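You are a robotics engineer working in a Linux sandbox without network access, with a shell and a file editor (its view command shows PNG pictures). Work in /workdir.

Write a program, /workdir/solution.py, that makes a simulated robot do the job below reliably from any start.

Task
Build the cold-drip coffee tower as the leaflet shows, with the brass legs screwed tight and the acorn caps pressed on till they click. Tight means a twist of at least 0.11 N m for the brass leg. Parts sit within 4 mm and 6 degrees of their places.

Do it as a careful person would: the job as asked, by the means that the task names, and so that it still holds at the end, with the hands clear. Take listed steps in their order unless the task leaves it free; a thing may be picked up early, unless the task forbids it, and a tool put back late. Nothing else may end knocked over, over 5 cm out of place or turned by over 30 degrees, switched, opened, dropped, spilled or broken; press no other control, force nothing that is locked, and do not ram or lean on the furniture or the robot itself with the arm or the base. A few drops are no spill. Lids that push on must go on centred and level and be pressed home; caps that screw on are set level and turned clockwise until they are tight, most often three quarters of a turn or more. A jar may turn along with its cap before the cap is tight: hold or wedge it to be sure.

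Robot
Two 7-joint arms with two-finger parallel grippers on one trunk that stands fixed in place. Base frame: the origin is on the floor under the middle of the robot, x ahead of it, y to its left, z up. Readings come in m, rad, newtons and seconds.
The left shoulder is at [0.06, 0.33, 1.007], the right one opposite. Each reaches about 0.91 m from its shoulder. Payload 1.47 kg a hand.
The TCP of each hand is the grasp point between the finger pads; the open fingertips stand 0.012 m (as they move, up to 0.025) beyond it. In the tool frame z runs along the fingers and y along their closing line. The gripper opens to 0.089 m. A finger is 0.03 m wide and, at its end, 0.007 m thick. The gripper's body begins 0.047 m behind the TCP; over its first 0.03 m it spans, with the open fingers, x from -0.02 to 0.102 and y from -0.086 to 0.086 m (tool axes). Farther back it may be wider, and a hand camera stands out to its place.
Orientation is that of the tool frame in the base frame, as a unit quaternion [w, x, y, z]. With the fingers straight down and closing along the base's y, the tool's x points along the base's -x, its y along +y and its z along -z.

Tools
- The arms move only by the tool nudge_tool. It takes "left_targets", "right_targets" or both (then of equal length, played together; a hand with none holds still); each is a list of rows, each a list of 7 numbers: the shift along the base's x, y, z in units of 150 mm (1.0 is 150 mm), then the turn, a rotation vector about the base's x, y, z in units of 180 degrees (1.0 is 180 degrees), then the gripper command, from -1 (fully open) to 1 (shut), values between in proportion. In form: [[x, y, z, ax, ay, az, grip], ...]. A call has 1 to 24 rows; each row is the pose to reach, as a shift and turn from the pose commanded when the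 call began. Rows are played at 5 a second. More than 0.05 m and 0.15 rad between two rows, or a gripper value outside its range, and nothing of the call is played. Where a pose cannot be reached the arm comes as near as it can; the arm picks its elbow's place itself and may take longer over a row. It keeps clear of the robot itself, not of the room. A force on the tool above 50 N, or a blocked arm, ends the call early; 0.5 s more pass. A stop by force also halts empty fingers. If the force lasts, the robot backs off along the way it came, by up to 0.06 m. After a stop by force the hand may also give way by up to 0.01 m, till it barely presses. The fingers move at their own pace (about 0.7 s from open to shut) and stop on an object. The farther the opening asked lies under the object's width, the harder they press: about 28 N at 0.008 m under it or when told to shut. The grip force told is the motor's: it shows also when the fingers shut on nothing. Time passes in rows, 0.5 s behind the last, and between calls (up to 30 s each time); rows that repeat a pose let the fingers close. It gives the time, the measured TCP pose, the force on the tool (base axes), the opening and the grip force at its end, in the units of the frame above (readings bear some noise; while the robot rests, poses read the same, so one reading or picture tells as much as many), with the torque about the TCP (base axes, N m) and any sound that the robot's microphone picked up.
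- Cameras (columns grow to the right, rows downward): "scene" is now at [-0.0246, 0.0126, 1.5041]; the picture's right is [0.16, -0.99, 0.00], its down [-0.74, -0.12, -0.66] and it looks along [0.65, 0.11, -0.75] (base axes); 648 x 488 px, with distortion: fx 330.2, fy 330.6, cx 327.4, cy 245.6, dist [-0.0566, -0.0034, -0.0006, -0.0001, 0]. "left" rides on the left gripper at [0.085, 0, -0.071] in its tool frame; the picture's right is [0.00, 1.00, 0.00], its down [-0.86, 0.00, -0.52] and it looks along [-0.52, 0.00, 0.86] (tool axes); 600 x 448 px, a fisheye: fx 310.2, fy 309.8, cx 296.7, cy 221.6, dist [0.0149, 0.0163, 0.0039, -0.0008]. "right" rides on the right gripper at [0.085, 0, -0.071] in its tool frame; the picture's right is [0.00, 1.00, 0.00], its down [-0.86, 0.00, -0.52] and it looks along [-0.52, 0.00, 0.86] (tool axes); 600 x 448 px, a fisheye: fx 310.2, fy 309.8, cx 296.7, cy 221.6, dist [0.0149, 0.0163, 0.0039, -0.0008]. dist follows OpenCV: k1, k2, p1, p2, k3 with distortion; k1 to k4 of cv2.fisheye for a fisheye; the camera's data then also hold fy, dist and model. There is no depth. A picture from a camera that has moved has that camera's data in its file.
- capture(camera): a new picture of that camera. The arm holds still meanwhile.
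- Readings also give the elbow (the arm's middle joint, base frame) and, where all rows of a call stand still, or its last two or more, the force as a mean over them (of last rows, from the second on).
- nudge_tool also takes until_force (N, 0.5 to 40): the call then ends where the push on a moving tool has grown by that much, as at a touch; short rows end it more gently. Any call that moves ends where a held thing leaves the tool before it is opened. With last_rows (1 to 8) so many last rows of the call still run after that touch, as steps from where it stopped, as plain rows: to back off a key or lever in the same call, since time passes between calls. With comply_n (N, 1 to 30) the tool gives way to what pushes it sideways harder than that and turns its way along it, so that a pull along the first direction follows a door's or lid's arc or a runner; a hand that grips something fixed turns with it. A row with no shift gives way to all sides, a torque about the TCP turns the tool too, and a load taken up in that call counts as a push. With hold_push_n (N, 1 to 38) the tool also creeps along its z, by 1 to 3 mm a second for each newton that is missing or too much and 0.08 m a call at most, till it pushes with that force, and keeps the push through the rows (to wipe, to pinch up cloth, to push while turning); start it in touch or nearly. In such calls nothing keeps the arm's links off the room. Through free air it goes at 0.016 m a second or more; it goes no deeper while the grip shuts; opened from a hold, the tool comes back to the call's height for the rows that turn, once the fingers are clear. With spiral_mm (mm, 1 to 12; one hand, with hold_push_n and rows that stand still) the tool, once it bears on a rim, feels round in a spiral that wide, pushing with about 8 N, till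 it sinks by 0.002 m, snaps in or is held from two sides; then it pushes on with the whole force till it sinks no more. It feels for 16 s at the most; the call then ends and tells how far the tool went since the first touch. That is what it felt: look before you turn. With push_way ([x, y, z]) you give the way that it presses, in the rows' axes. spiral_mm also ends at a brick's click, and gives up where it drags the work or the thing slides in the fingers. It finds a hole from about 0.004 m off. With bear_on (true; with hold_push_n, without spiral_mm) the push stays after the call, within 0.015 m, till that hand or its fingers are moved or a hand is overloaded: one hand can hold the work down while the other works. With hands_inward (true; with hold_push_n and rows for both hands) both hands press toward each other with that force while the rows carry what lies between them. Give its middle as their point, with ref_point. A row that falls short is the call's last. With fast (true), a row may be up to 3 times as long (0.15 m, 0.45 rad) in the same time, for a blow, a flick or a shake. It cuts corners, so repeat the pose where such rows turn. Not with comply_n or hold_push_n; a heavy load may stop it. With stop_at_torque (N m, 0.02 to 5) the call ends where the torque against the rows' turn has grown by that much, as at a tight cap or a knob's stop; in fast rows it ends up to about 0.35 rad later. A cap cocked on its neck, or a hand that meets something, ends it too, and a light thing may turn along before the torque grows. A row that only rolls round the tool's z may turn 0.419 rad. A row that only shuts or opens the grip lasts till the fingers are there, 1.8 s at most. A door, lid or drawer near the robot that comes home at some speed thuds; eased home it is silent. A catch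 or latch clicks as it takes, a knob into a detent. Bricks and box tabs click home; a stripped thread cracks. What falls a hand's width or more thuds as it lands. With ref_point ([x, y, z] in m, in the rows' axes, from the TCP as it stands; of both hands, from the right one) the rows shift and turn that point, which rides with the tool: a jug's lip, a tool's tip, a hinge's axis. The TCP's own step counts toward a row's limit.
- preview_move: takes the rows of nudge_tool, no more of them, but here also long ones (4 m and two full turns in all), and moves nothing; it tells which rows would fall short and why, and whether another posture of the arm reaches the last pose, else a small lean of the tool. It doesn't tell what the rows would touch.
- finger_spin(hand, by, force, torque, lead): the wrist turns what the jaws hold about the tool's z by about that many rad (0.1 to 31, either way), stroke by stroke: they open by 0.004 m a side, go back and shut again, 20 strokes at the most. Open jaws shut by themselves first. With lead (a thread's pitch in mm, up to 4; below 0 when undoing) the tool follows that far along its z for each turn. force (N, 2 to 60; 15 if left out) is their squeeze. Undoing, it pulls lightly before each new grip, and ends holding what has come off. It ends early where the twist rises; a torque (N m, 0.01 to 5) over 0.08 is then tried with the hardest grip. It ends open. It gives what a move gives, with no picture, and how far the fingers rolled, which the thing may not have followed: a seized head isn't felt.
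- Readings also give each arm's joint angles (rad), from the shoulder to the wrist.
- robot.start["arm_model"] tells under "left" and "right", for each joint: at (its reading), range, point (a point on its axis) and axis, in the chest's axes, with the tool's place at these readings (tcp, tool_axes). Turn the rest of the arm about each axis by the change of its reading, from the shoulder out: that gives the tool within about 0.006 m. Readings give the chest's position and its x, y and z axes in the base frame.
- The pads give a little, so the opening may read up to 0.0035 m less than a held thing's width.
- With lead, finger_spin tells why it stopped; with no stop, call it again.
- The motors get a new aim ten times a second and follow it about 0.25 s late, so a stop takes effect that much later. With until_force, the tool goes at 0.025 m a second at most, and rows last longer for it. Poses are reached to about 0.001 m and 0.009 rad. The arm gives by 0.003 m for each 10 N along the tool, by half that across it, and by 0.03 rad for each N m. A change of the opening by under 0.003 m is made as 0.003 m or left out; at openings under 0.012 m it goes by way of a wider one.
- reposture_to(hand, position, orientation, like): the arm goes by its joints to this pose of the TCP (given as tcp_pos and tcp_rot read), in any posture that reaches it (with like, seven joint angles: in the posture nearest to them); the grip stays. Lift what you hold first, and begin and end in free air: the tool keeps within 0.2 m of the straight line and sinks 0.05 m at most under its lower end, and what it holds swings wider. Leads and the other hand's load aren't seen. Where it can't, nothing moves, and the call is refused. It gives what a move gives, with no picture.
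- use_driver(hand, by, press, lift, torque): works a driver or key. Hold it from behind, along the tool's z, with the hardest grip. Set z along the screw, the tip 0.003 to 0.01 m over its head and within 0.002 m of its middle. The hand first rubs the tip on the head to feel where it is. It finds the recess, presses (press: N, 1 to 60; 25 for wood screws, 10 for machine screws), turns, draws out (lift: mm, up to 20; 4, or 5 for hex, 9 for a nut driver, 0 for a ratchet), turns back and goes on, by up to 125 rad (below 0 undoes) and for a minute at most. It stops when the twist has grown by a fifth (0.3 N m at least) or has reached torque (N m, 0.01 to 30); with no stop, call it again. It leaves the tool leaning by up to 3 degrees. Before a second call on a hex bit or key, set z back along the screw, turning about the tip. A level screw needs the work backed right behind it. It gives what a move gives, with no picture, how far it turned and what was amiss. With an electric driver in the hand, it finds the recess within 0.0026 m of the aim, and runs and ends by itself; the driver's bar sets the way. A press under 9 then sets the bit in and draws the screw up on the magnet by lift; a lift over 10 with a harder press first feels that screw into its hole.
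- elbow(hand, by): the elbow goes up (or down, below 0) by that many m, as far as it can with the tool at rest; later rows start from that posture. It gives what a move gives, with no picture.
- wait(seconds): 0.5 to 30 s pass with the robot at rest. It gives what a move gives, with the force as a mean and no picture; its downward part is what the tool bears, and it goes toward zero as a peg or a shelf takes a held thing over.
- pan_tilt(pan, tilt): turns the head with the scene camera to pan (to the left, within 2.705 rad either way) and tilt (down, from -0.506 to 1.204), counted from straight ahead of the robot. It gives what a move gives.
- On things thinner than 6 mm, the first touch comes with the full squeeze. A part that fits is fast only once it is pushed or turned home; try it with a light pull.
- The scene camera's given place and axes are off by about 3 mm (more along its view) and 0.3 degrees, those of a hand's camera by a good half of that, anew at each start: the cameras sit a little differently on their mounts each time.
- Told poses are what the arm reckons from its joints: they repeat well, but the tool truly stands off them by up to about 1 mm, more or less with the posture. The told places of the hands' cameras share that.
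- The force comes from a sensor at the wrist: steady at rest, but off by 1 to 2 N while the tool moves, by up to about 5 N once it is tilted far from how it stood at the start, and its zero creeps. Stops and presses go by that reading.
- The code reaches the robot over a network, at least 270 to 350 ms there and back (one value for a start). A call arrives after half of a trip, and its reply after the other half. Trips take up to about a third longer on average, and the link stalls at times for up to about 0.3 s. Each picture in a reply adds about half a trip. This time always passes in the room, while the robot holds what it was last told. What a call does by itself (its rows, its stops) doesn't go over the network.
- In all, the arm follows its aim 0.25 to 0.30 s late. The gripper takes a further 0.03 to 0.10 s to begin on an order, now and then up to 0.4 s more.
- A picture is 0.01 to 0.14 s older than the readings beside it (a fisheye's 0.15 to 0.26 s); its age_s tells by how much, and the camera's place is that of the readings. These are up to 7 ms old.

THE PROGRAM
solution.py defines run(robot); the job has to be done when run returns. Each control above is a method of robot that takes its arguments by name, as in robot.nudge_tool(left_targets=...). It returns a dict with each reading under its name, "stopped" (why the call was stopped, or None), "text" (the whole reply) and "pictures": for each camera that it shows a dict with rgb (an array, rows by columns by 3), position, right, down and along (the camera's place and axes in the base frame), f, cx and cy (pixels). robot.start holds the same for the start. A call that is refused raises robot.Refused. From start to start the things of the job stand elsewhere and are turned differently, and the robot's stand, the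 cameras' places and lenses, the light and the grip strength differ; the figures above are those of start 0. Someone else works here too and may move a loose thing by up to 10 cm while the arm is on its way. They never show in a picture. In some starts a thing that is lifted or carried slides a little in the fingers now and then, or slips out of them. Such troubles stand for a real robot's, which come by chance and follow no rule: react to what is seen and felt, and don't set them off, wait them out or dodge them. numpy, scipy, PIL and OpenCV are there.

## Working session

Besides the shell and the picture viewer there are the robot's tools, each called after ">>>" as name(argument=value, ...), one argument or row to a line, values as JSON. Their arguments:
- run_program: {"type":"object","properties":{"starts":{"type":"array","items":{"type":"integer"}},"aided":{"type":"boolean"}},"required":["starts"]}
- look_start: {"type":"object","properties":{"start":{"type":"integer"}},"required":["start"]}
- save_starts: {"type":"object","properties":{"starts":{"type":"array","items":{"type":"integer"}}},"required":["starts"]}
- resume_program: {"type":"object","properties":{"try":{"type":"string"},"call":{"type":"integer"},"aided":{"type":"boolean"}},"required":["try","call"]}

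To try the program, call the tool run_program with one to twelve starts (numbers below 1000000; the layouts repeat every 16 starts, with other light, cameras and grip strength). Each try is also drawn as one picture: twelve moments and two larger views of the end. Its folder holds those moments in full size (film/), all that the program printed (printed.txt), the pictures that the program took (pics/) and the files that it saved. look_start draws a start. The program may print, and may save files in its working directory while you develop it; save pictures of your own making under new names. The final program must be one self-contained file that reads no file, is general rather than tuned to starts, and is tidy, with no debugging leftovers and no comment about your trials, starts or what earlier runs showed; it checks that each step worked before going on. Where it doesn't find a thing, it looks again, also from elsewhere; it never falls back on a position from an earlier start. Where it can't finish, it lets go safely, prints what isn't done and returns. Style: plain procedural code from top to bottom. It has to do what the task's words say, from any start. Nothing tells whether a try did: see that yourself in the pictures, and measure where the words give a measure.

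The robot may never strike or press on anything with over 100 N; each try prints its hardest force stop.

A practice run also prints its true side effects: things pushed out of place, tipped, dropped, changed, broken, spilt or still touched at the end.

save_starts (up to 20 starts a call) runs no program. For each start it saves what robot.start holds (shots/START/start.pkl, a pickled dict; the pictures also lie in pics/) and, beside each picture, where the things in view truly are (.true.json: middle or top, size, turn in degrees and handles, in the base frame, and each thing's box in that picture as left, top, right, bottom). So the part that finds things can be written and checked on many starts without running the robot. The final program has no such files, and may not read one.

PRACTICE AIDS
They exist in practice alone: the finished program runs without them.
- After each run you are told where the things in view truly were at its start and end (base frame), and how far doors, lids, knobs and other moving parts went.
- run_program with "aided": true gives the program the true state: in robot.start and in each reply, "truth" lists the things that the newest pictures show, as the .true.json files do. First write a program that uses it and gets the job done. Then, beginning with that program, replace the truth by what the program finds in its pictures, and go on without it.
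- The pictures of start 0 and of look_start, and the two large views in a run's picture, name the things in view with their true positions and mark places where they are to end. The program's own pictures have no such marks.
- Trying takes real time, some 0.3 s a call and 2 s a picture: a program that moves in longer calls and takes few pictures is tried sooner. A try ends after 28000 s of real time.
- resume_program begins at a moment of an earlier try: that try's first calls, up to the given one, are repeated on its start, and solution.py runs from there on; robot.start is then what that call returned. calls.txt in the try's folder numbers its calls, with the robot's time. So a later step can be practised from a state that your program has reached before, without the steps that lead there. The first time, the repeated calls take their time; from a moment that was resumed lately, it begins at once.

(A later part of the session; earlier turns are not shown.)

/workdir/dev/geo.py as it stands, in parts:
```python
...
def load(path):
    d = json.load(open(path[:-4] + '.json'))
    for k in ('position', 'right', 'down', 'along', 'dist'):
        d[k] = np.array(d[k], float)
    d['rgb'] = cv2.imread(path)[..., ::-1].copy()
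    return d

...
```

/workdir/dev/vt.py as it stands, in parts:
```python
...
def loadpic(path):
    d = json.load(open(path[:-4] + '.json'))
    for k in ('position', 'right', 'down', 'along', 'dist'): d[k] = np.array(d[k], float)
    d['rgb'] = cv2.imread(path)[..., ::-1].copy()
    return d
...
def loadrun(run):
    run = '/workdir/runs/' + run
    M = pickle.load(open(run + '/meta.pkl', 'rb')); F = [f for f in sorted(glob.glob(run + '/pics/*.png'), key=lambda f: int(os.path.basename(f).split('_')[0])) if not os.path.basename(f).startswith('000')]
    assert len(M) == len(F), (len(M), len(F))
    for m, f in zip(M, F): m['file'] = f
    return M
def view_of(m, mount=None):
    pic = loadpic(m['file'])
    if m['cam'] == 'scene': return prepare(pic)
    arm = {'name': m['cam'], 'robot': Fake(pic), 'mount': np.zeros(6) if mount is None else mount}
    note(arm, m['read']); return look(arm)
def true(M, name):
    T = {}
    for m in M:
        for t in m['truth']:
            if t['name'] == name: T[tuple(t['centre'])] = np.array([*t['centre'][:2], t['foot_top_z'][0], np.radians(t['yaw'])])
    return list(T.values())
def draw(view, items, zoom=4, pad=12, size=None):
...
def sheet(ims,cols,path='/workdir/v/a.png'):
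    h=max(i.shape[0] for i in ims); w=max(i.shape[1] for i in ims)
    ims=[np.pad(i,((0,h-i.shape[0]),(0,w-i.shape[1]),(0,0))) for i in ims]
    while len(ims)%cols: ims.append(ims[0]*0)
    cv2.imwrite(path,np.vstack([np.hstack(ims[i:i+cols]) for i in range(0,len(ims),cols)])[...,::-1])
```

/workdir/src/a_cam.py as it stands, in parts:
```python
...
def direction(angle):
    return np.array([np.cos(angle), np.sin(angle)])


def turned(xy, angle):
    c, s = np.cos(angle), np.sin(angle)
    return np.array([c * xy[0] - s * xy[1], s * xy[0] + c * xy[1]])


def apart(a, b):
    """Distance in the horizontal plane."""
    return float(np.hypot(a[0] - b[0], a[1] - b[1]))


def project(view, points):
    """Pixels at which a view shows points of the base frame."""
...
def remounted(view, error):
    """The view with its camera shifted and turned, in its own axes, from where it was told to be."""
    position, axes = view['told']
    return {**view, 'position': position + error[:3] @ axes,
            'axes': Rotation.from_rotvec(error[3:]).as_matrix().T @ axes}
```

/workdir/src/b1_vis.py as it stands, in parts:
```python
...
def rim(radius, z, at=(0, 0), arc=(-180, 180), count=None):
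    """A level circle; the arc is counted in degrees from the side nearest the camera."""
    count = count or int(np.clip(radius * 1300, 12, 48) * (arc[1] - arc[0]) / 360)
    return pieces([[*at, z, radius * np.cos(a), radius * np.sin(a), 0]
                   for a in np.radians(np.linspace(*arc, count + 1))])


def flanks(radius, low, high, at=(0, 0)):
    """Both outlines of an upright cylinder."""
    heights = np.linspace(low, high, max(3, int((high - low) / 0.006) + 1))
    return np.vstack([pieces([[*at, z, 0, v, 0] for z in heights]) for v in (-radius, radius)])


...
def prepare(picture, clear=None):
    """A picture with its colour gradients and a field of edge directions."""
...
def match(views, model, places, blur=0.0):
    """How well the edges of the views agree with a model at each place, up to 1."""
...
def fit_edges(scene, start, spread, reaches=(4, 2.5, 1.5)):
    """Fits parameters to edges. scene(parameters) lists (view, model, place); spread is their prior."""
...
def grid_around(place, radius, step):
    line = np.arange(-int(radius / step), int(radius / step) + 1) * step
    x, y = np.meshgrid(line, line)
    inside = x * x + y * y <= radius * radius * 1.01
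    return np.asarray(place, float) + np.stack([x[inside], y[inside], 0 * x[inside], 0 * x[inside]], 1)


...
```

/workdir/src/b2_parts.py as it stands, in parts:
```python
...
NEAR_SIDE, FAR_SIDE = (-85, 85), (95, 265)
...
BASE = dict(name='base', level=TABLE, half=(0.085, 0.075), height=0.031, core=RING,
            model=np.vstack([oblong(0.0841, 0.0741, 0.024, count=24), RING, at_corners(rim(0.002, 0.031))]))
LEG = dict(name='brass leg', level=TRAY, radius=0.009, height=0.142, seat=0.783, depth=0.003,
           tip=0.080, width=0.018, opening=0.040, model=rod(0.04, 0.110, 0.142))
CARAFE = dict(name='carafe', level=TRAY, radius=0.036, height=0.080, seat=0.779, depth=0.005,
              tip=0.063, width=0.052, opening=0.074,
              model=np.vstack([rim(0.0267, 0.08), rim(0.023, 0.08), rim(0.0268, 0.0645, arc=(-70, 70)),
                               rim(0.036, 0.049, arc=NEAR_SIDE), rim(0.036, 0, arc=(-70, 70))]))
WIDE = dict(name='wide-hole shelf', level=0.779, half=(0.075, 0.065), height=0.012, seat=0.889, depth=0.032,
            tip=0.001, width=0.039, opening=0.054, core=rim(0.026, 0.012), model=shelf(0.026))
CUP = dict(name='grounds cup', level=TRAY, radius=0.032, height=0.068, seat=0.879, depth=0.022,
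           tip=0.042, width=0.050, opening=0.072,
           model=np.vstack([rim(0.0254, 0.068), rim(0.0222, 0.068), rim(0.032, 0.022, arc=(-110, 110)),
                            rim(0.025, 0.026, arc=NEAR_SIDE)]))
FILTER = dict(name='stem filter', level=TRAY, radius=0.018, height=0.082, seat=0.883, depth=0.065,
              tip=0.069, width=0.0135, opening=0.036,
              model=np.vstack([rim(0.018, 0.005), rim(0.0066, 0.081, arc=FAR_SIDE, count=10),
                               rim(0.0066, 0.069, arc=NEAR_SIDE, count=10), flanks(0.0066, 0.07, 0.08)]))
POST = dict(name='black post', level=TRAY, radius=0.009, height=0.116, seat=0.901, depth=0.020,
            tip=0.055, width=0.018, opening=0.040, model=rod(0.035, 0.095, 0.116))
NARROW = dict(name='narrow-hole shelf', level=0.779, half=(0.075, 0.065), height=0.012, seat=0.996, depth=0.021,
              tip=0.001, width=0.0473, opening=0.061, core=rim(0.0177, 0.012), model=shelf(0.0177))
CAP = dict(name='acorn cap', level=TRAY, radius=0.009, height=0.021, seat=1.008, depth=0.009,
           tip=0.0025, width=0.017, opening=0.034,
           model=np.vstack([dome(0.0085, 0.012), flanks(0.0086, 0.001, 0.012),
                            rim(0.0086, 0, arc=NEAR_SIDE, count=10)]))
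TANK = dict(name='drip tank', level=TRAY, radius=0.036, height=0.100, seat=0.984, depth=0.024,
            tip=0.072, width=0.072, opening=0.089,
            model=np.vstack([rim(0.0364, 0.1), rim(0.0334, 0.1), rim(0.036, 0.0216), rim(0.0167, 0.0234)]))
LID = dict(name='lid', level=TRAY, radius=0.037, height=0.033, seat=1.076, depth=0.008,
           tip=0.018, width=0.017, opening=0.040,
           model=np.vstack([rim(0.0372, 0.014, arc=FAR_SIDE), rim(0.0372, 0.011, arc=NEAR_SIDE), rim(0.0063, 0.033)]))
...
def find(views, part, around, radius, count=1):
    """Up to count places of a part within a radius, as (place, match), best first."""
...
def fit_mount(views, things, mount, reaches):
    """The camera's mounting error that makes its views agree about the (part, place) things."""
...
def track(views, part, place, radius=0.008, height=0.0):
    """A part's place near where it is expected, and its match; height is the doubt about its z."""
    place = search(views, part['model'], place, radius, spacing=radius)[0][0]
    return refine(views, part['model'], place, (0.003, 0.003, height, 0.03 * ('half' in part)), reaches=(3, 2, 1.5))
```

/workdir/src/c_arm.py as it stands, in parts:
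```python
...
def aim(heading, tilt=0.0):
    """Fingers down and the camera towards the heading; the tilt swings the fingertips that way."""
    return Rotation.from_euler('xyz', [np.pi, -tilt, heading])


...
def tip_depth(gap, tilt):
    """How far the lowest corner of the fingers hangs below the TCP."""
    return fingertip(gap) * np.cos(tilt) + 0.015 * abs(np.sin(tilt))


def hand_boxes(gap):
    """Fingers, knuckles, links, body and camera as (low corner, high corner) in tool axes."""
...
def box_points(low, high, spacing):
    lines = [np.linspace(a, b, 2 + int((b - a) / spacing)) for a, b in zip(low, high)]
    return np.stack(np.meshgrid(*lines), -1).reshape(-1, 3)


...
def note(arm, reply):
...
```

View /workdir/v/a.png

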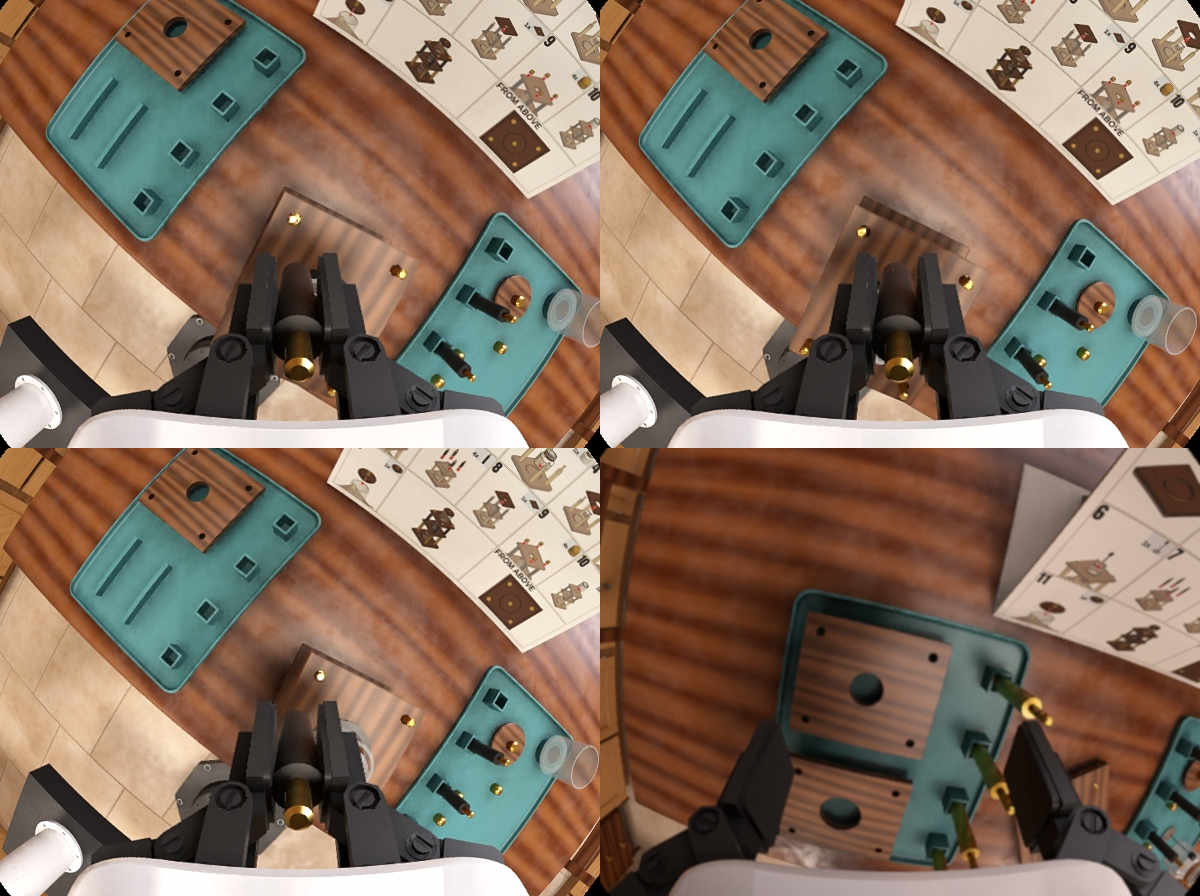

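```bash
cd /workdir; cat > /tmp/t.py <<'E'
exec(open('/workdir/dev/vt.py').read())
M=loadrun('019_start29')
V=[view_of(m) for m in M[-10:]]
base=true(M[-10:-6],'coffee tower base')[-1]
base=track(V[2:3],BASE,base)[0]
mount=fit_mount(V[:4],[(BASE,base)],np.zeros(6),(12,8,5,3,2)); print(mount*1000)
V=[remounted(v,mount) for v in V[4:]]
for n in (3,6):
  for part,count in [(LEG, 4), (WIDE, 1), (NARROW, 1)]:
    print(n,part['name'],[(np.round(p[:2],4),round(s,2)) for p,s in find(V[:n],part,np.array([.68,.47,part['level'],0]),.22,count+1)])
print(true(M,'brass leg'))
ims=[]
for v in V:
    ims.append(draw(v,[(LEG['model'],p) for p in true(M,'brass leg')],size=400))
sheet(ims,3)
E
python3 /tmp/t.py; grep -E "hold (carafe|wide|drip|lid)|SLIP" runs/019_start{16,22}/log.txt | cut -c15-170
```

```text
16/log.txt:     > hold carafe [-1.3687 -0.3877] [-4.4298  0.    ] 0.5138 TRUE-est 1.1 0.3 z0.0 tilt 0
16/log.txt:     > hold carafe [-0.6749 -0.2791] [-2.9434  0.    ] 0.5609 TRUE-est 1.4 0.5 z0.5 tilt 0
16/log.txt:     > hold carafe [1.2252 0.8644] [3.9234 0.    ] 0.8171 TRUE-est 1.6 0.3 z3.0 tilt 0
16/log.txt:     > hold wide-hole shelf [0.6497 0.0269] [ 1.049  -5.7456] 0.8377 TRUE-est 0.1 -0.7 z0.0 tilt 0 yaw -0.2
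16/log.txt:     > hold wide-hole shelf [-0.2279  0.1245] [-0.7766 -1.3815] 0.7321 TRUE-est -0.6 -0.5 z-2.1 tilt 0 yaw 0.1
16/log.txt:     > hold wide-hole shelf [ 1.047  -1.3935] [-0.0362  7.9077] 0.7288 TRUE-est 0.2 -0.2 z-0.9 tilt 0 yaw 0.3
16/log.txt:     > hold drip tank [ 0.4652 -0.5755] [1.6117 0.    ] 0.5401 TRUE-est 1.7 0.2 z0.0 tilt 0
16/log.txt:     > hold drip tank [ 0.3706 -0.3149] [1.6337 0.    ] 0.5708 TRUE-est 1.8 0.2 z-0.3 tilt 0
16/log.txt:     > hold drip tank [1.1496 0.3713] [2.7143 0.    ] 0.7138 TRUE-est 2.5 0.2 z0.3 tilt 0
16/log.txt:     > hold lid [-0.1646 -0.0699] [0.3497 0.    ] 0.7881 TRUE-est 1.5 0.8 z0.0 tilt 0
16/log.txt:     > SLIPPED
16/log.txt:     > hold lid [-0.0899 -0.2886] [-0.1828  0.    ] 0.8082 TRUE-est 1.8 0.5 z0.0 tilt 0
16/log.txt:     > hold lid [-1.3016  0.0716] [1.0643 0.    ] 0.7102 TRUE-est 0.7 0.5 z-0.4 tilt 1
16/log.txt:     > hold lid [0.062  0.2216] [2.0267 0.    ] 0.7251 TRUE-est 0.9 0.4 z0.2 tilt 1
22/log.txt:     > hold carafe [-1.022  -1.2599] [-2.1107  0.    ] 0.5226 TRUE-est 0.2 -1.1 z0.0 tilt 0
22/log.txt:     > hold carafe [-0.7296 -1.2352] [-1.2279  0.    ] 0.5258 TRUE-est 0.1 -1.0 z-0.5 tilt 0
22/log.txt:     > hold carafe [-2.4502  1.7491] [-4.1692  0.    ] 0.6005 TRUE-est -0.6 0.3 z0.4 tilt 1
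22/log.txt:     > hold wide-hole shelf [ 1.3268 -0.4089] [ 0.6616 -2.8732] 0.7932 TRUE-est 2.1 -0.8 z0.0 tilt 0 yaw -0.1
22/log.txt:     > hold wide-hole shelf [-0.0736 -0.1803] [0.223  4.3056] 0.7982 TRUE-est 0.8 0.6 z-1.1 tilt 0 yaw 0.1
22/log.txt:     > hold wide-hole shelf [ 1.6018 -1.1101] [0.2733 2.6059] 0.7138 TRUE-est 0.8 1.8 z-1.1 tilt 0 yaw 0.4
22/log.txt:     > hold drip tank [-0.1044 -1.1737] [0.2416 0.    ] 0.4912 TRUE-est 0.8 -0.6 z0.0 tilt 0
22/log.txt:     > hold drip tank [ 0.3952 -1.0957] [0.3567 0.    ] 0.521 TRUE-est 1.2 -0.2 z-0.5 tilt 0
22/log.txt:     > hold drip tank [-1.5283 -0.9303] [-0.6647  0.    ] 0.6002 TRUE-est -1.7 -0.1 z-4.8 tilt 1
22/log.txt:     > hold lid [-2.9485 -1.0284] [-1.6136  0.    ] 0.8171 TRUE-est -0.0 -0.3 z0.0 tilt 0
22/log.txt:     > SLIPPED
22/log.txt:     > hold lid [-1.1294 -0.8667] [-1.4601  0.    ] 0.8176 TRUE-est 1.7 -0.1 z0.0 tilt 0
22/log.txt:     > hold lid [-1.4829 -0.966 ] [-1.4884  0.    ] 0.7835 TRUE-est 0.7 -0.7 z0.1 tilt 0
22/log.txt:     > hold lid [ 0.7447 -0.4705] [0.2909 0.    ] 0.6308 TRUE-est -0.5 0.2 z-0.1 tilt 0Traceback (most recent call last):
  File "/tmp/t.py", line 3, in <module>
    V=[view_of(m) for m in M[-10:]]
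       ~~~~~~~^^^
  File "<string>", line 23, in view_of
  File "<string>", line 82, in note
KeyError: 'heard'
```

View /workdir/v/a.png

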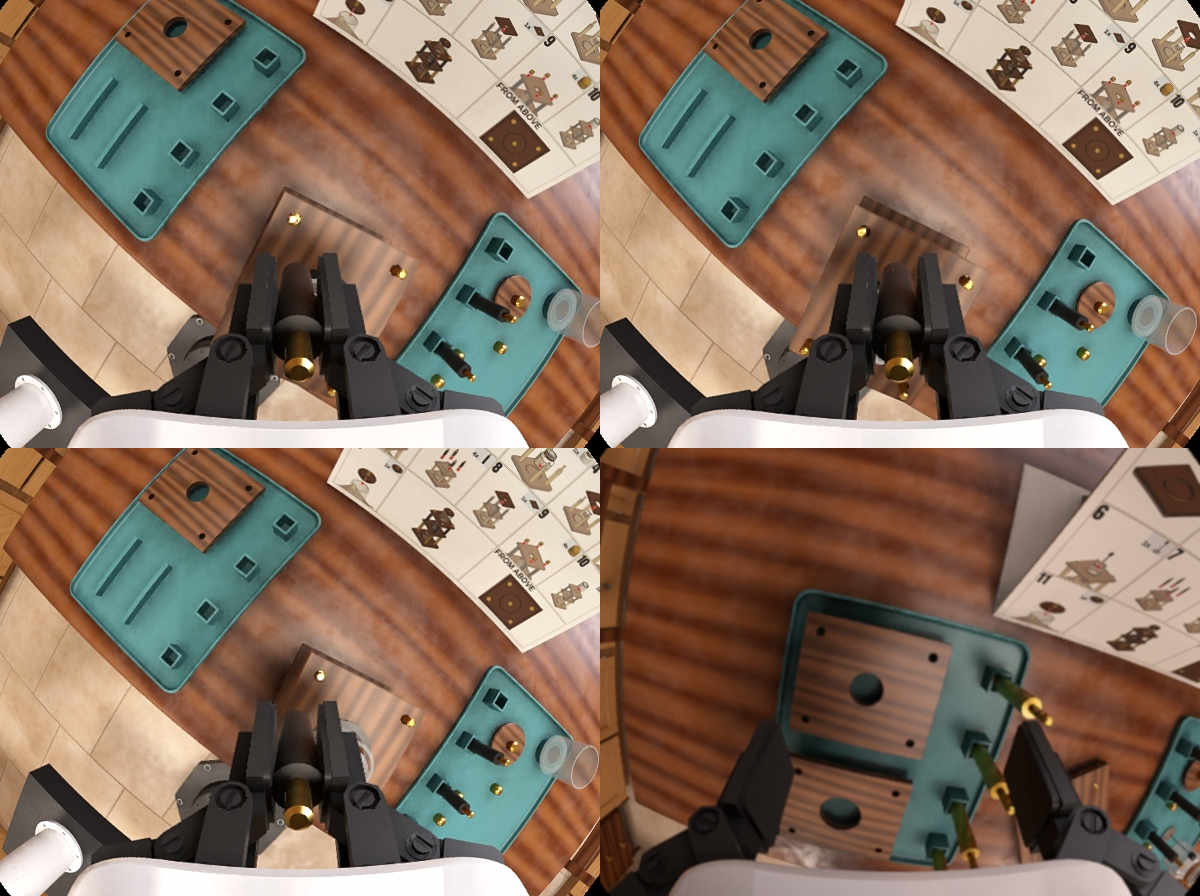

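```bash
cd /workdir; sed -i "s/'robot': Fake(pic), /'robot': Fake(pic), 'heard': '', /" dev/vt.py; python3 /tmp/t.py
```

```text
[-0.3343 -1.9544 -2.2108 -2.1083 -1.7504 -1.0489]
3 brass leg [(array([0.7959, 0.3894]), 0.64), (array([0.6359, 0.3894]), 0.63), (array([0.716 , 0.3894]), 0.62), (array([0.8525, 0.4177]), 0.33), (array([0.5548, 0.3882]), 0.27)]
3 wide-hole shelf [(array([0.5935, 0.5258]), 0.87), (array([0.5663, 0.3424]), 0.18)]
3 narrow-hole shelf [(array([0.758 , 0.5259]), 0.87), (array([0.6024, 0.5257]), 0.26)]
6 brass leg [(array([0.6358, 0.3894]), 0.7), (array([0.7959, 0.3894]), 0.64), (array([0.716 , 0.3893]), 0.62), (array([0.5558, 0.3894]), 0.36), (array([0.8497, 0.4217]), 0.23)]
6 wide-hole shelf [(array([0.5934, 0.5257]), 0.87), (array([0.7583, 0.5348]), 0.32)]
6 narrow-hole shelf [(array([0.7579, 0.5259]), 0.88), (array([0.6023, 0.5256]), 0.27)]
[array([ 0.556 ,  0.389 ,  0.761 , -1.5708]), array([ 0.636 ,  0.39  ,  0.761 , -1.5708]), array([ 0.716 ,  0.39  ,  0.761 , -1.5708]), array([ 0.796 ,  0.39  ,  0.761 , -1.5708])]
```

View /workdir/v/a.png

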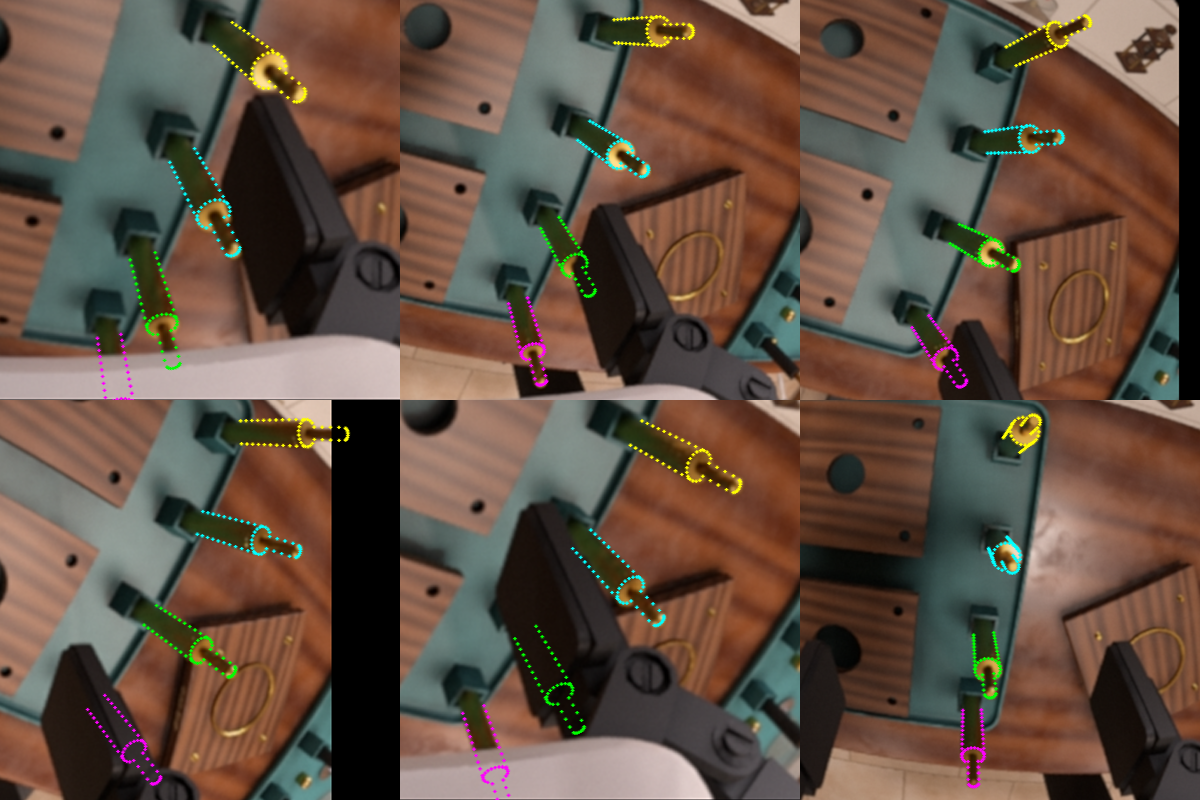

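```bash
cd /workdir; cat >> dev/vt.py <<'E'
import re
PARTS = {p['name']: p for p in (BASE, LEG, CARAFE, WIDE, CUP, FILTER, POST, NARROW, CAP, TANK, LID)}
_TN = {'carafe': 'cold brew carafe', 'lid': 'drip tank lid', 'base': 'coffee tower base'}
def events(run, kind):
    """(meta, part, true place or None, tilt, mount, line) for each capture followed by a dbg line of this kind."""
    M = loadrun(run); byn = {m['n']: m for m in M}
    S = list(pickle.load(open(f'/workdir/runs/{run}/saves.pkl', 'rb')).values())[-1]
    out, m = [], None
    for l in open(f'/workdir/runs/{run}/log.txt'):
        if ' capture ' in l: m = byn[int(l.split()[0])]
        elif l.strip().startswith('> ' + kind + ' '):
            name = l.strip()[len(kind) + 3:].split(' [')[0]; part = PARTS[name]
            tcp = np.array(m['read'][m['cam'] + '_tcp_pos'])
            T = [t for t in m['truth'] if t['name'] == _TN.get(name, name)]
            t = min(T, key=lambda t: np.linalg.norm(t['centre'] - tcp)) if T else None
            if t and apart(t['centre'], tcp) > 0.12: t = None
            out.append((m, part, np.array([*t['centre'][:2], t['foot_top_z'][0], np.radians(t['yaw'])]) if t else None, t and t['tilt'], S['arms'][m['cam'] == 'right']['mount'], l.strip()))
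    return out
E
cat > /tmp/t.py <<'E'
exec(open('/workdir/dev/vt.py').read())
E=events('019_start18','hold'); ims=[]; seen={}
for m,part,tp,tilt,mount,l in E:
    k=seen[part['name']]=seen.get(part['name'],0)+1
    if k==3 or (k==12 and part in(POST,LEG)) :
        v=view_of(m,mount); im=v['rgb'].copy()
        cs=cv2.findContours((v['clear']>0.5).astype(np.uint8),cv2.RETR_LIST,cv2.CHAIN_APPROX_NONE)[0]
        cv2.drawContours(im,cs,-1,(0,255,0),1)
        ims.append(cv2.resize(im[100:448,126:474],(330,330)))
sheet(ims,4)
E
python3 /tmp/t.py
```

```text
(no output)
```

View /workdir/v/a.png

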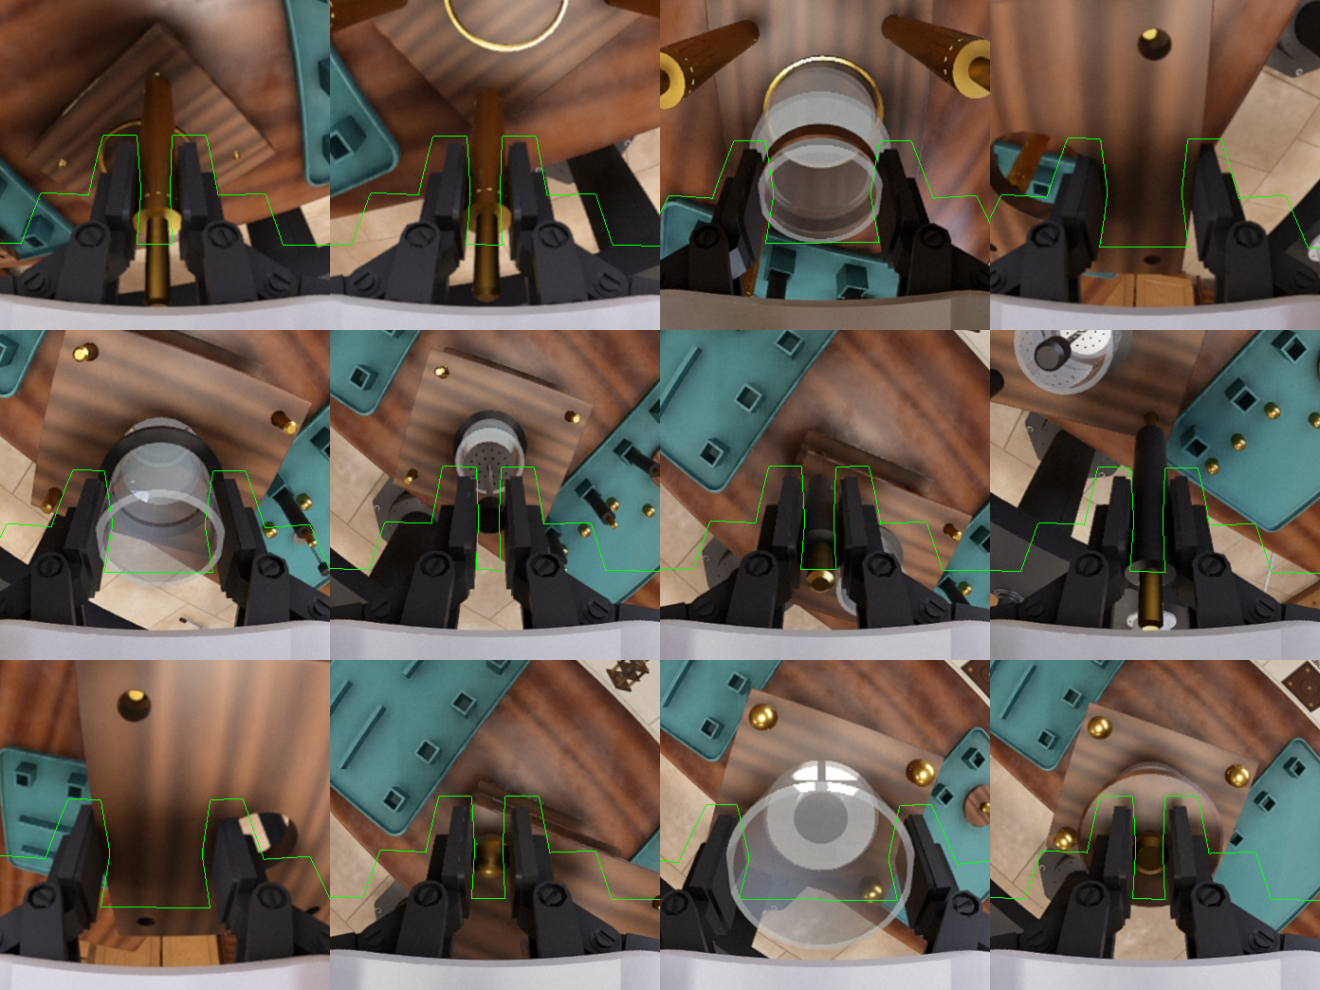

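```bash
cd /workdir; cat > /tmp/t.py <<'E'
exec(open('/workdir/dev/vt.py').read())
def bare_view(m,mount):
    pic=loadpic(m['file']); clear=np.zeros(pic['rgb'].shape[:2],np.float32)
    cv2.circle(clear,(int(pic['cx']),int(pic['cy'])),int(1.1*pic['f']),1,-1)
    arm={'name':m['cam'],'heard':''}; note(arm,m['read'])
    v=remounted(prepare(pic,clear),mount)
    B=hand_boxes(arm['gap'])
    for low,high in (B[6],)+((B[0],B[3]) if MASK else ()):
        hidden=np.zeros(clear.shape,np.uint8)
        cv2.fillConvexPoly(hidden,cv2.convexHull(project(v,arm['position']+arm['rotation'].apply(box_points(low,high,0.02))).astype(np.int32)),1)
        hidden=cv2.erode(hidden,np.ones((3,3)))
        c=v['clear']*(1-hidden); v={**v,'clear':c,'field':v['field']*c[...,None]}
    return arm,v
def held_rod(tip,shoulder,top):
    return np.vstack([flanks(0.0088,0.002,tip-0.01)[::3],rim(0.0088,0,arc=(-70,70),count=10),rim(0.009,shoulder,arc=(-140,140),count=20),
                      flanks(0.0039,shoulder+0.004,top-0.002),rim(0.0039,top-0.001,arc=FAR_SIDE,count=8),rim(0.003,top,arc=NEAR_SIDE,count=8)])
HELD={'brass leg':held_rod(0.08,0.11,0.142),'black post':held_rod(0.055,0.095,0.116)}
def measure(arm,v,part,hold,wide):
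    x,y,z=arm['rotation'].as_matrix().T; h=np.arctan2(y[0],-y[1]); model=HELD.get(part['name'],part['model'])
    def levelled(tilt):
        turn=aim(h,tilt)*arm['rotation'].inv()
        return {**v,'position':arm['position']+turn.apply(v['position']-arm['position']),'axes':turn.apply(v['axes'])}
    def place(hd): return np.array([*(arm['position'][:2]+turned(hd,h)),arm['position'][2]+hd[2],h+hd[3]])
    scene=lambda hd:[(levelled(hd[4]),model,place(hd))]
    sh='half' in part
    if wide:
        g=grid_around([0,0,0,0],0.013,0.0007); H=hold+np.c_[g[:,0],0*g[:,0],g[:,1],0*g[:,:2]]
        sc=match([levelled(hold[4])],model,[place(hd) for hd in H],blur=1.3); hold=H[sc.argmax()]
        hold=fit_edges(scene,hold,(0.002,0.001,0.002,0.01*sh,0.02),(4,2.5,1.5))
    else: hold=fit_edges(scene,hold,(0.0007,0.0007,0.0007,0.005*sh,0.005),(4,2.5,1.5))
    s=scene(hold)[0]
    return hold,match([s[0]],*s[1:])[0],s
MASK=int(sys.argv[1])
R={}
for run in ('019_start16','019_start17','019_start18','019_start20','019_start21','019_start22','019_start23'):
    cnt={}
    for m,part,tp,tilt,mount,l in events(run,'hold'):
        k=cnt[part['name']]=cnt.get(part['name'],0)+1
        if k%3==1: continue
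        arm,v=bare_view(m,mount); x,y,z=arm['rotation'].as_matrix().T; h=np.arctan2(y[0],-y[1]); t=np.arctan2(x[2],-z[2])
        if 'half' in part: hold=np.array([*turned(tp[:2]-arm['position'][:2],-h),tp[2]-arm['position'][2],tp[3]-h,t])
        else: hold=np.array([0,0,-part['tip']-tip_depth(part['width'],t),0,t])
        h0,s0,_=measure(arm,v,part,hold,False)
        off=np.array([*(0.006*direction(np.random.rand()*6.3)),0,0,0])[[0,2,1,3,4]]
        h2,s2,_=measure(arm,v,part,hold+off,False)
        h1,s1,_=measure(arm,v,part,hold+off,True)
        R.setdefault(part['name'],[]).append([*((h0-hold)[[0,1,2,4]]*1000),s0,*((h1-hold)[[0,1,2,4]]*1000),s1,s2,(tp[2]-arm['position'][2]-hold[2])*1000 if tp is not None else 0])
for k,r in R.items():
    r=np.array(r); ok=abs(r[:,-1])<2
    print('%-18s n=%d'%(k,len(r)),'tight',np.round(r[ok,:5].mean(0),2),np.round(r[ok,:5].std(0),2),'\n%23s'%'','wide ',np.round(r[ok,5:10].mean(0),2),np.round(r[ok,5:10].std(0),2),'far>2.5mm',(np.hypot(r[ok,5],r[ok,7])>2.5).sum(),'slid score %.2f'%r[ok,10].mean(),'gain slid min %.2f; false gain max %.2f'%((r[ok,9]-r[ok,10]).min(),(r[ok,9]-r[ok,4]).max()))
    for q in r[~ok]: print('   real slide',np.round(q,2))
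E
python3 /tmp/t.py 0 > /tmp/o0 & python3 /tmp/t.py 1 > /tmp/o1; wait; cat /tmp/o0; echo; cat /tmp/o1
```

```text
brass leg          n=56 tight [ 0.13 -0.65  0.29 -3.18  0.7 ] [0.3  0.58 0.32 2.95 0.07] 
                        wide  [ 0.46 -0.62  0.66 -1.47  0.69] [1.02 0.54 1.09 4.65 0.08] far>2.5mm 8 slid score 0.35 gain slid min 0.02; false gain max 0.01
carafe             n=15 tight [ 0.04 -0.68  0.02  4.71  0.62] [0.21 0.88 0.44 3.38 0.11] 
                        wide  [-1.96 -0.45 -4.84 -2.52  0.62] [1.38 0.99 4.4  4.89 0.11] far>2.5mm 7 slid score 0.39 gain slid min -0.04; false gain max 0.32
   real slide [-0.36  0.85  0.41 -4.01  0.63  1.33  0.8   3.69  6.74  0.71  0.54  2.83]
   real slide [-0.54  0.07 -0.14  1.62  0.18  2.08  0.62 -2.44 -6.43  0.41  0.05 -8.47]
   real slide [  0.07   0.75   0.49  -3.82   0.31   1.66  -0.32  -6.3  -21.69   0.75   0.73  -8.6 ]
   real slide [  0.95   0.03   0.92   4.25   0.34   1.54   0.07  -5.13 -19.99   0.77   0.3   -7.05]
wide-hole shelf    n=12 tight [ 0.07 -0.34  0.59  1.63  0.7 ] [0.58 0.71 0.43 3.11 0.05] 
                        wide  [ 0.07 -0.28  0.63  0.99  0.7 ] [0.89 0.72 0.44 3.71 0.05] far>2.5mm 0 slid score 0.13 gain slid min 0.49; false gain max 0.02
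grounds cup        n=12 tight [-0.27 -0.86  0.49 -7.79  0.77] [0.46 0.6  0.3  2.54 0.04] 
                        wide  [-0.05 -0.68  0.56 -7.34  0.72] [1.16 0.5  1.75 9.41 0.11] far>2.5mm 2 slid score 0.30 gain slid min 0.10; false gain max 0.00
stem filter        n=12 tight [-0.13 -0.34  0.03  3.18  0.63] [0.44 0.41 0.52 2.72 0.12] 
                        wide  [-0.29 -0.29 -0.45  3.65  0.64] [1.47 0.45 1.81 8.81 0.11] far>2.5mm 4 slid score 0.23 gain slid min 0.10; false gain max 0.05
black post         n=41 tight [ 0.04 -0.47  0.46 -3.73  0.62] [0.37 0.47 0.4  2.94 0.12] 
                        wide  [ 0.52 -0.46  1.39 -2.43  0.61] [1.32 0.46 2.91 3.87 0.12] far>2.5mm 8 slid score 0.25 gain slid min 0.01; false gain max 0.11
narrow-hole shelf  n=10 tight [ 0.14 -0.5   0.67 -0.97  0.69] [0.65 0.74 0.47 2.41 0.05] 
                        wide  [ 0.13 -0.47  0.66 -0.9   0.69] [0.66 0.71 0.52 2.78 0.06] far>2.5mm 0 slid score 0.17 gain slid min 0.45; false gain max 0.00
acorn cap          n=40 tight [ 0.16 -0.35  0.81 -1.21  0.72] [0.41 0.69 0.35 0.76 0.09] 
                        wide  [ 0.68 -0.3   1.55 -3.63  0.73] [1.95 0.63 3.65 4.63 0.1 ] far>2.5mm 24 slid score 0.27 gain slid min -0.27; false gain max 0.23
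drip tank          n=10 tight [-0.34 -0.62 -0.21 -2.02  0.7 ] [0.28 0.61 0.38 2.7  0.07] 
                        wide  [-0.31 -0.6  -0.11 -1.93  0.7 ] [0.35 0.59 0.51 2.92 0.07] far>2.5mm 0 slid score 0.36 gain slid min 0.11; false gain max 0.00
   real slide [ -1.65  -0.89  -0.79  -1.69   0.54  -3.97  -0.61  -4.45 -16.3    0.59   0.24  -5.28]
lid                n=10 tight [-0.67 -0.66 -0.63 -5.64  0.59] [0.47 0.39 0.59 3.18 0.05] 
                        wide  [ -1.71  -0.66  -1.64 -15.14   0.64] [ 0.88  0.42  1.92 18.11  0.04] far>2.5mm 5 slid score 0.27 gain slid min 0.14; false gain max 0.13

brass leg          n=56 tight [ 0.12 -0.57  0.31 -3.71  0.64] [0.26 0.53 0.31 3.02 0.05] 
                        wide  [ 0.42 -0.55  0.63 -2.08  0.63] [0.85 0.52 0.92 4.42 0.07] far>2.5mm 4 slid score 0.33 gain slid min -0.06; false gain max 0.01
carafe             n=15 tight [ 0.1  -0.67  0.02  6.19  0.64] [0.29 0.92 0.48 3.14 0.11] 
                        wide  [-1.52 -0.43 -3.44 -1.7   0.64] [1.22 1.01 3.64 5.5  0.12] far>2.5mm 7 slid score 0.33 gain slid min 0.13; false gain max 0.32
   real slide [-0.34  0.83  0.48 -4.15  0.61  1.31  0.81  3.78  5.66  0.79  0.41  2.83]
   real slide [ -0.44   0.07   0.03   2.22   0.19  -0.55   1.2  -10.29 -15.17   0.5    0.24  -8.47]
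   real slide [  0.02   0.62   0.45  -3.4    0.35   1.71  -0.35  -6.25 -21.28   0.78   0.77  -8.6 ]
   real slide [  0.62  -0.46   0.55   1.22   0.35   1.58   0.1   -5.1  -19.37   0.8    0.62  -7.05]
wide-hole shelf    n=12 tight [ 0.11 -0.41  0.65  1.18  0.8 ] [0.58 0.79 0.45 3.02 0.05] 
                        wide  [ 0.09 -0.28  0.63  1.43  0.8 ] [0.91 0.74 0.52 3.9  0.05] far>2.5mm 0 slid score 0.13 gain slid min 0.59; false gain max 0.02
grounds cup        n=12 tight [-0.19 -0.86  0.58 -7.07  0.8 ] [0.45 0.62 0.3  2.59 0.04] 
                        wide  [ 0.38 -0.7   1.45 -7.62  0.76] [1.24 0.59 1.61 7.21 0.12] far>2.5mm 2 slid score 0.31 gain slid min 0.01; false gain max 0.00
stem filter        n=12 tight [-0.17 -0.27 -0.02  3.17  0.66] [0.45 0.38 0.53 2.67 0.1 ] 
                        wide  [-0.1  -0.34 -0.2   5.07  0.66] [1.35 0.4  1.69 7.48 0.09] far>2.5mm 3 slid score 0.23 gain slid min 0.02; false gain max 0.08
black post         n=41 tight [-0.01 -0.36  0.44 -4.43  0.54] [0.33 0.46 0.43 2.87 0.08] 
                        wide  [ 0.03 -0.4   0.63 -5.11  0.55] [0.78 0.48 1.35 2.85 0.07] far>2.5mm 3 slid score 0.23 gain slid min 0.06; false gain max 0.24
narrow-hole shelf  n=10 tight [ 0.13 -0.5   0.66 -1.13  0.79] [0.65 0.72 0.48 2.54 0.06] 
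                        wide  [ 0.07 -0.49  0.64 -1.32  0.79] [0.7  0.69 0.51 2.82 0.07] far>2.5mm 0 slid score 0.23 gain slid min 0.16; false gain max 0.00
acorn cap          n=40 tight [ 0.07 -0.28  0.62 -0.95  0.69] [0.38 0.62 0.34 0.79 0.13] 
                        wide  [ 1.07 -0.32  2.22 -1.1   0.73] [1.41 0.63 2.47 5.69 0.1 ] far>2.5mm 24 slid score 0.22 gain slid min 0.04; false gain max 0.32
drip tank          n=10 tight [ 0.15 -0.66  1.18  0.54  0.69] [0.37 0.58 0.63 2.88 0.08] 
                        wide  [ 0.39 -0.68  1.78  1.64  0.69] [0.53 0.56 0.9  4.2  0.08] far>2.5mm 2 slid score 0.18 gain slid min 0.23; false gain max 0.02
   real slide [-1.82 -0.87 -1.14 -2.07  0.62 -2.18 -0.88 -1.7  -3.68  0.62  0.18 -5.28]
lid                n=10 tight [-0.65 -0.65 -0.61 -5.33  0.74] [0.45 0.4  0.58 3.09 0.06] 
                        wide  [ -1.67  -0.65  -1.58 -14.08   0.79] [ 0.87  0.42  1.83 20.28  0.04] far>2.5mm 5 slid score 0.32 gain slid min 0.17; false gain max 0.16
```

```bash
cd /workdir; sed -n '1,/^MASK=/p' /tmp/t.py | head -n -1 > dev/held.py; cat > /tmp/t.py <<'E'
exec(open('/workdir/dev/held.py').read())
MASK=1
ims=[]
for run,name,ks in (('019_start18','carafe',(2,3)),('019_start21','carafe',(2,3)),('019_start18','acorn cap',(2,3)),('019_start21','lid',(2,3)),('019_start21','drip tank',(3,)),('019_start21','stem filter',(3,)),('019_start21','black post',(3,)),('019_start21','brass leg',(3,))):
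    k=0
    for m,part,tp,tilt,mount,l in events(run,'hold'):
        if part['name']!=name: continue
        k+=1
        if k not in ks: continue
        arm,v=bare_view(m,mount); x,y,z=arm['rotation'].as_matrix().T; t=np.arctan2(x[2],-z[2])
        hold=np.array([0,0,-part['tip']-tip_depth(part['width'],t),0,t])
        h0,s0,a=measure(arm,v,part,hold,False); h1,s1,b=measure(arm,v,part,hold,True)
        print(name,np.round((h0-hold)*1000,1),round(s0,2),np.round((h1-hold)*1000,1),round(s1,2))
        ims.append(draw(a[0],[a[1:],b[1:]],size=330))
sheet(ims,4)
E
python3 /tmp/t.py
```

```text
carafe [ 0.2 -1.  -0.4  0.  10.7] 0.55 [-1.  -1.1 -4.   0.   6.1] 0.56
carafe [ 0.1  1.3 -0.   0.   6.6] 0.81 [0.2 1.3 0.  0.  8. ] 0.81
carafe [ 0.3 -1.3 -0.2  0.   7.6] 0.6 [-2.8 -1.3 -8.9  0.  -1.7] 0.55
carafe [-0.  -0.8  0.5  0.   1.1] 0.77 [-0.1 -0.8  0.5  0.   0.4] 0.77
acorn cap [-0.8 -1.   0.4  0.   0.7] 0.72 [ -4.7  -0.3 -10.8   0.    2.7] 0.54
acorn cap [-0.5 -0.6  0.3  0.   0.4] 0.4 [ 0.9 -0.8  7.2  0.   5.6] 0.73
lid [-0.6 -1.3 -0.6  0.  -6.2] 0.74 [ -1.1  -1.3  -0.3   0.  -21.5] 0.77
lid [-0.7 -0.7 -0.3  0.  -3.9] 0.68 [ -1.   -0.7   0.2   0.  -17.4] 0.72
drip tank [ 0.  -0.3  1.6  0.   3.7] 0.73 [ 0.2 -0.3  2.3  0.   4.9] 0.73
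stem filter [-0.2 -0.3  0.3  0.   6.2] 0.68 [ 0.1 -0.3  0.5  0.  10.2] 0.68
black post [ 0.  -0.5 -0.   0.   1.1] 0.36 [-3.9 -0.5 -5.8  0.   0. ] 0.35
brass leg [ 0.4 -0.9 -0.   0.  -3.2] 0.68 [ 0.9 -1.   0.4  0.  -0.6] 0.68
```

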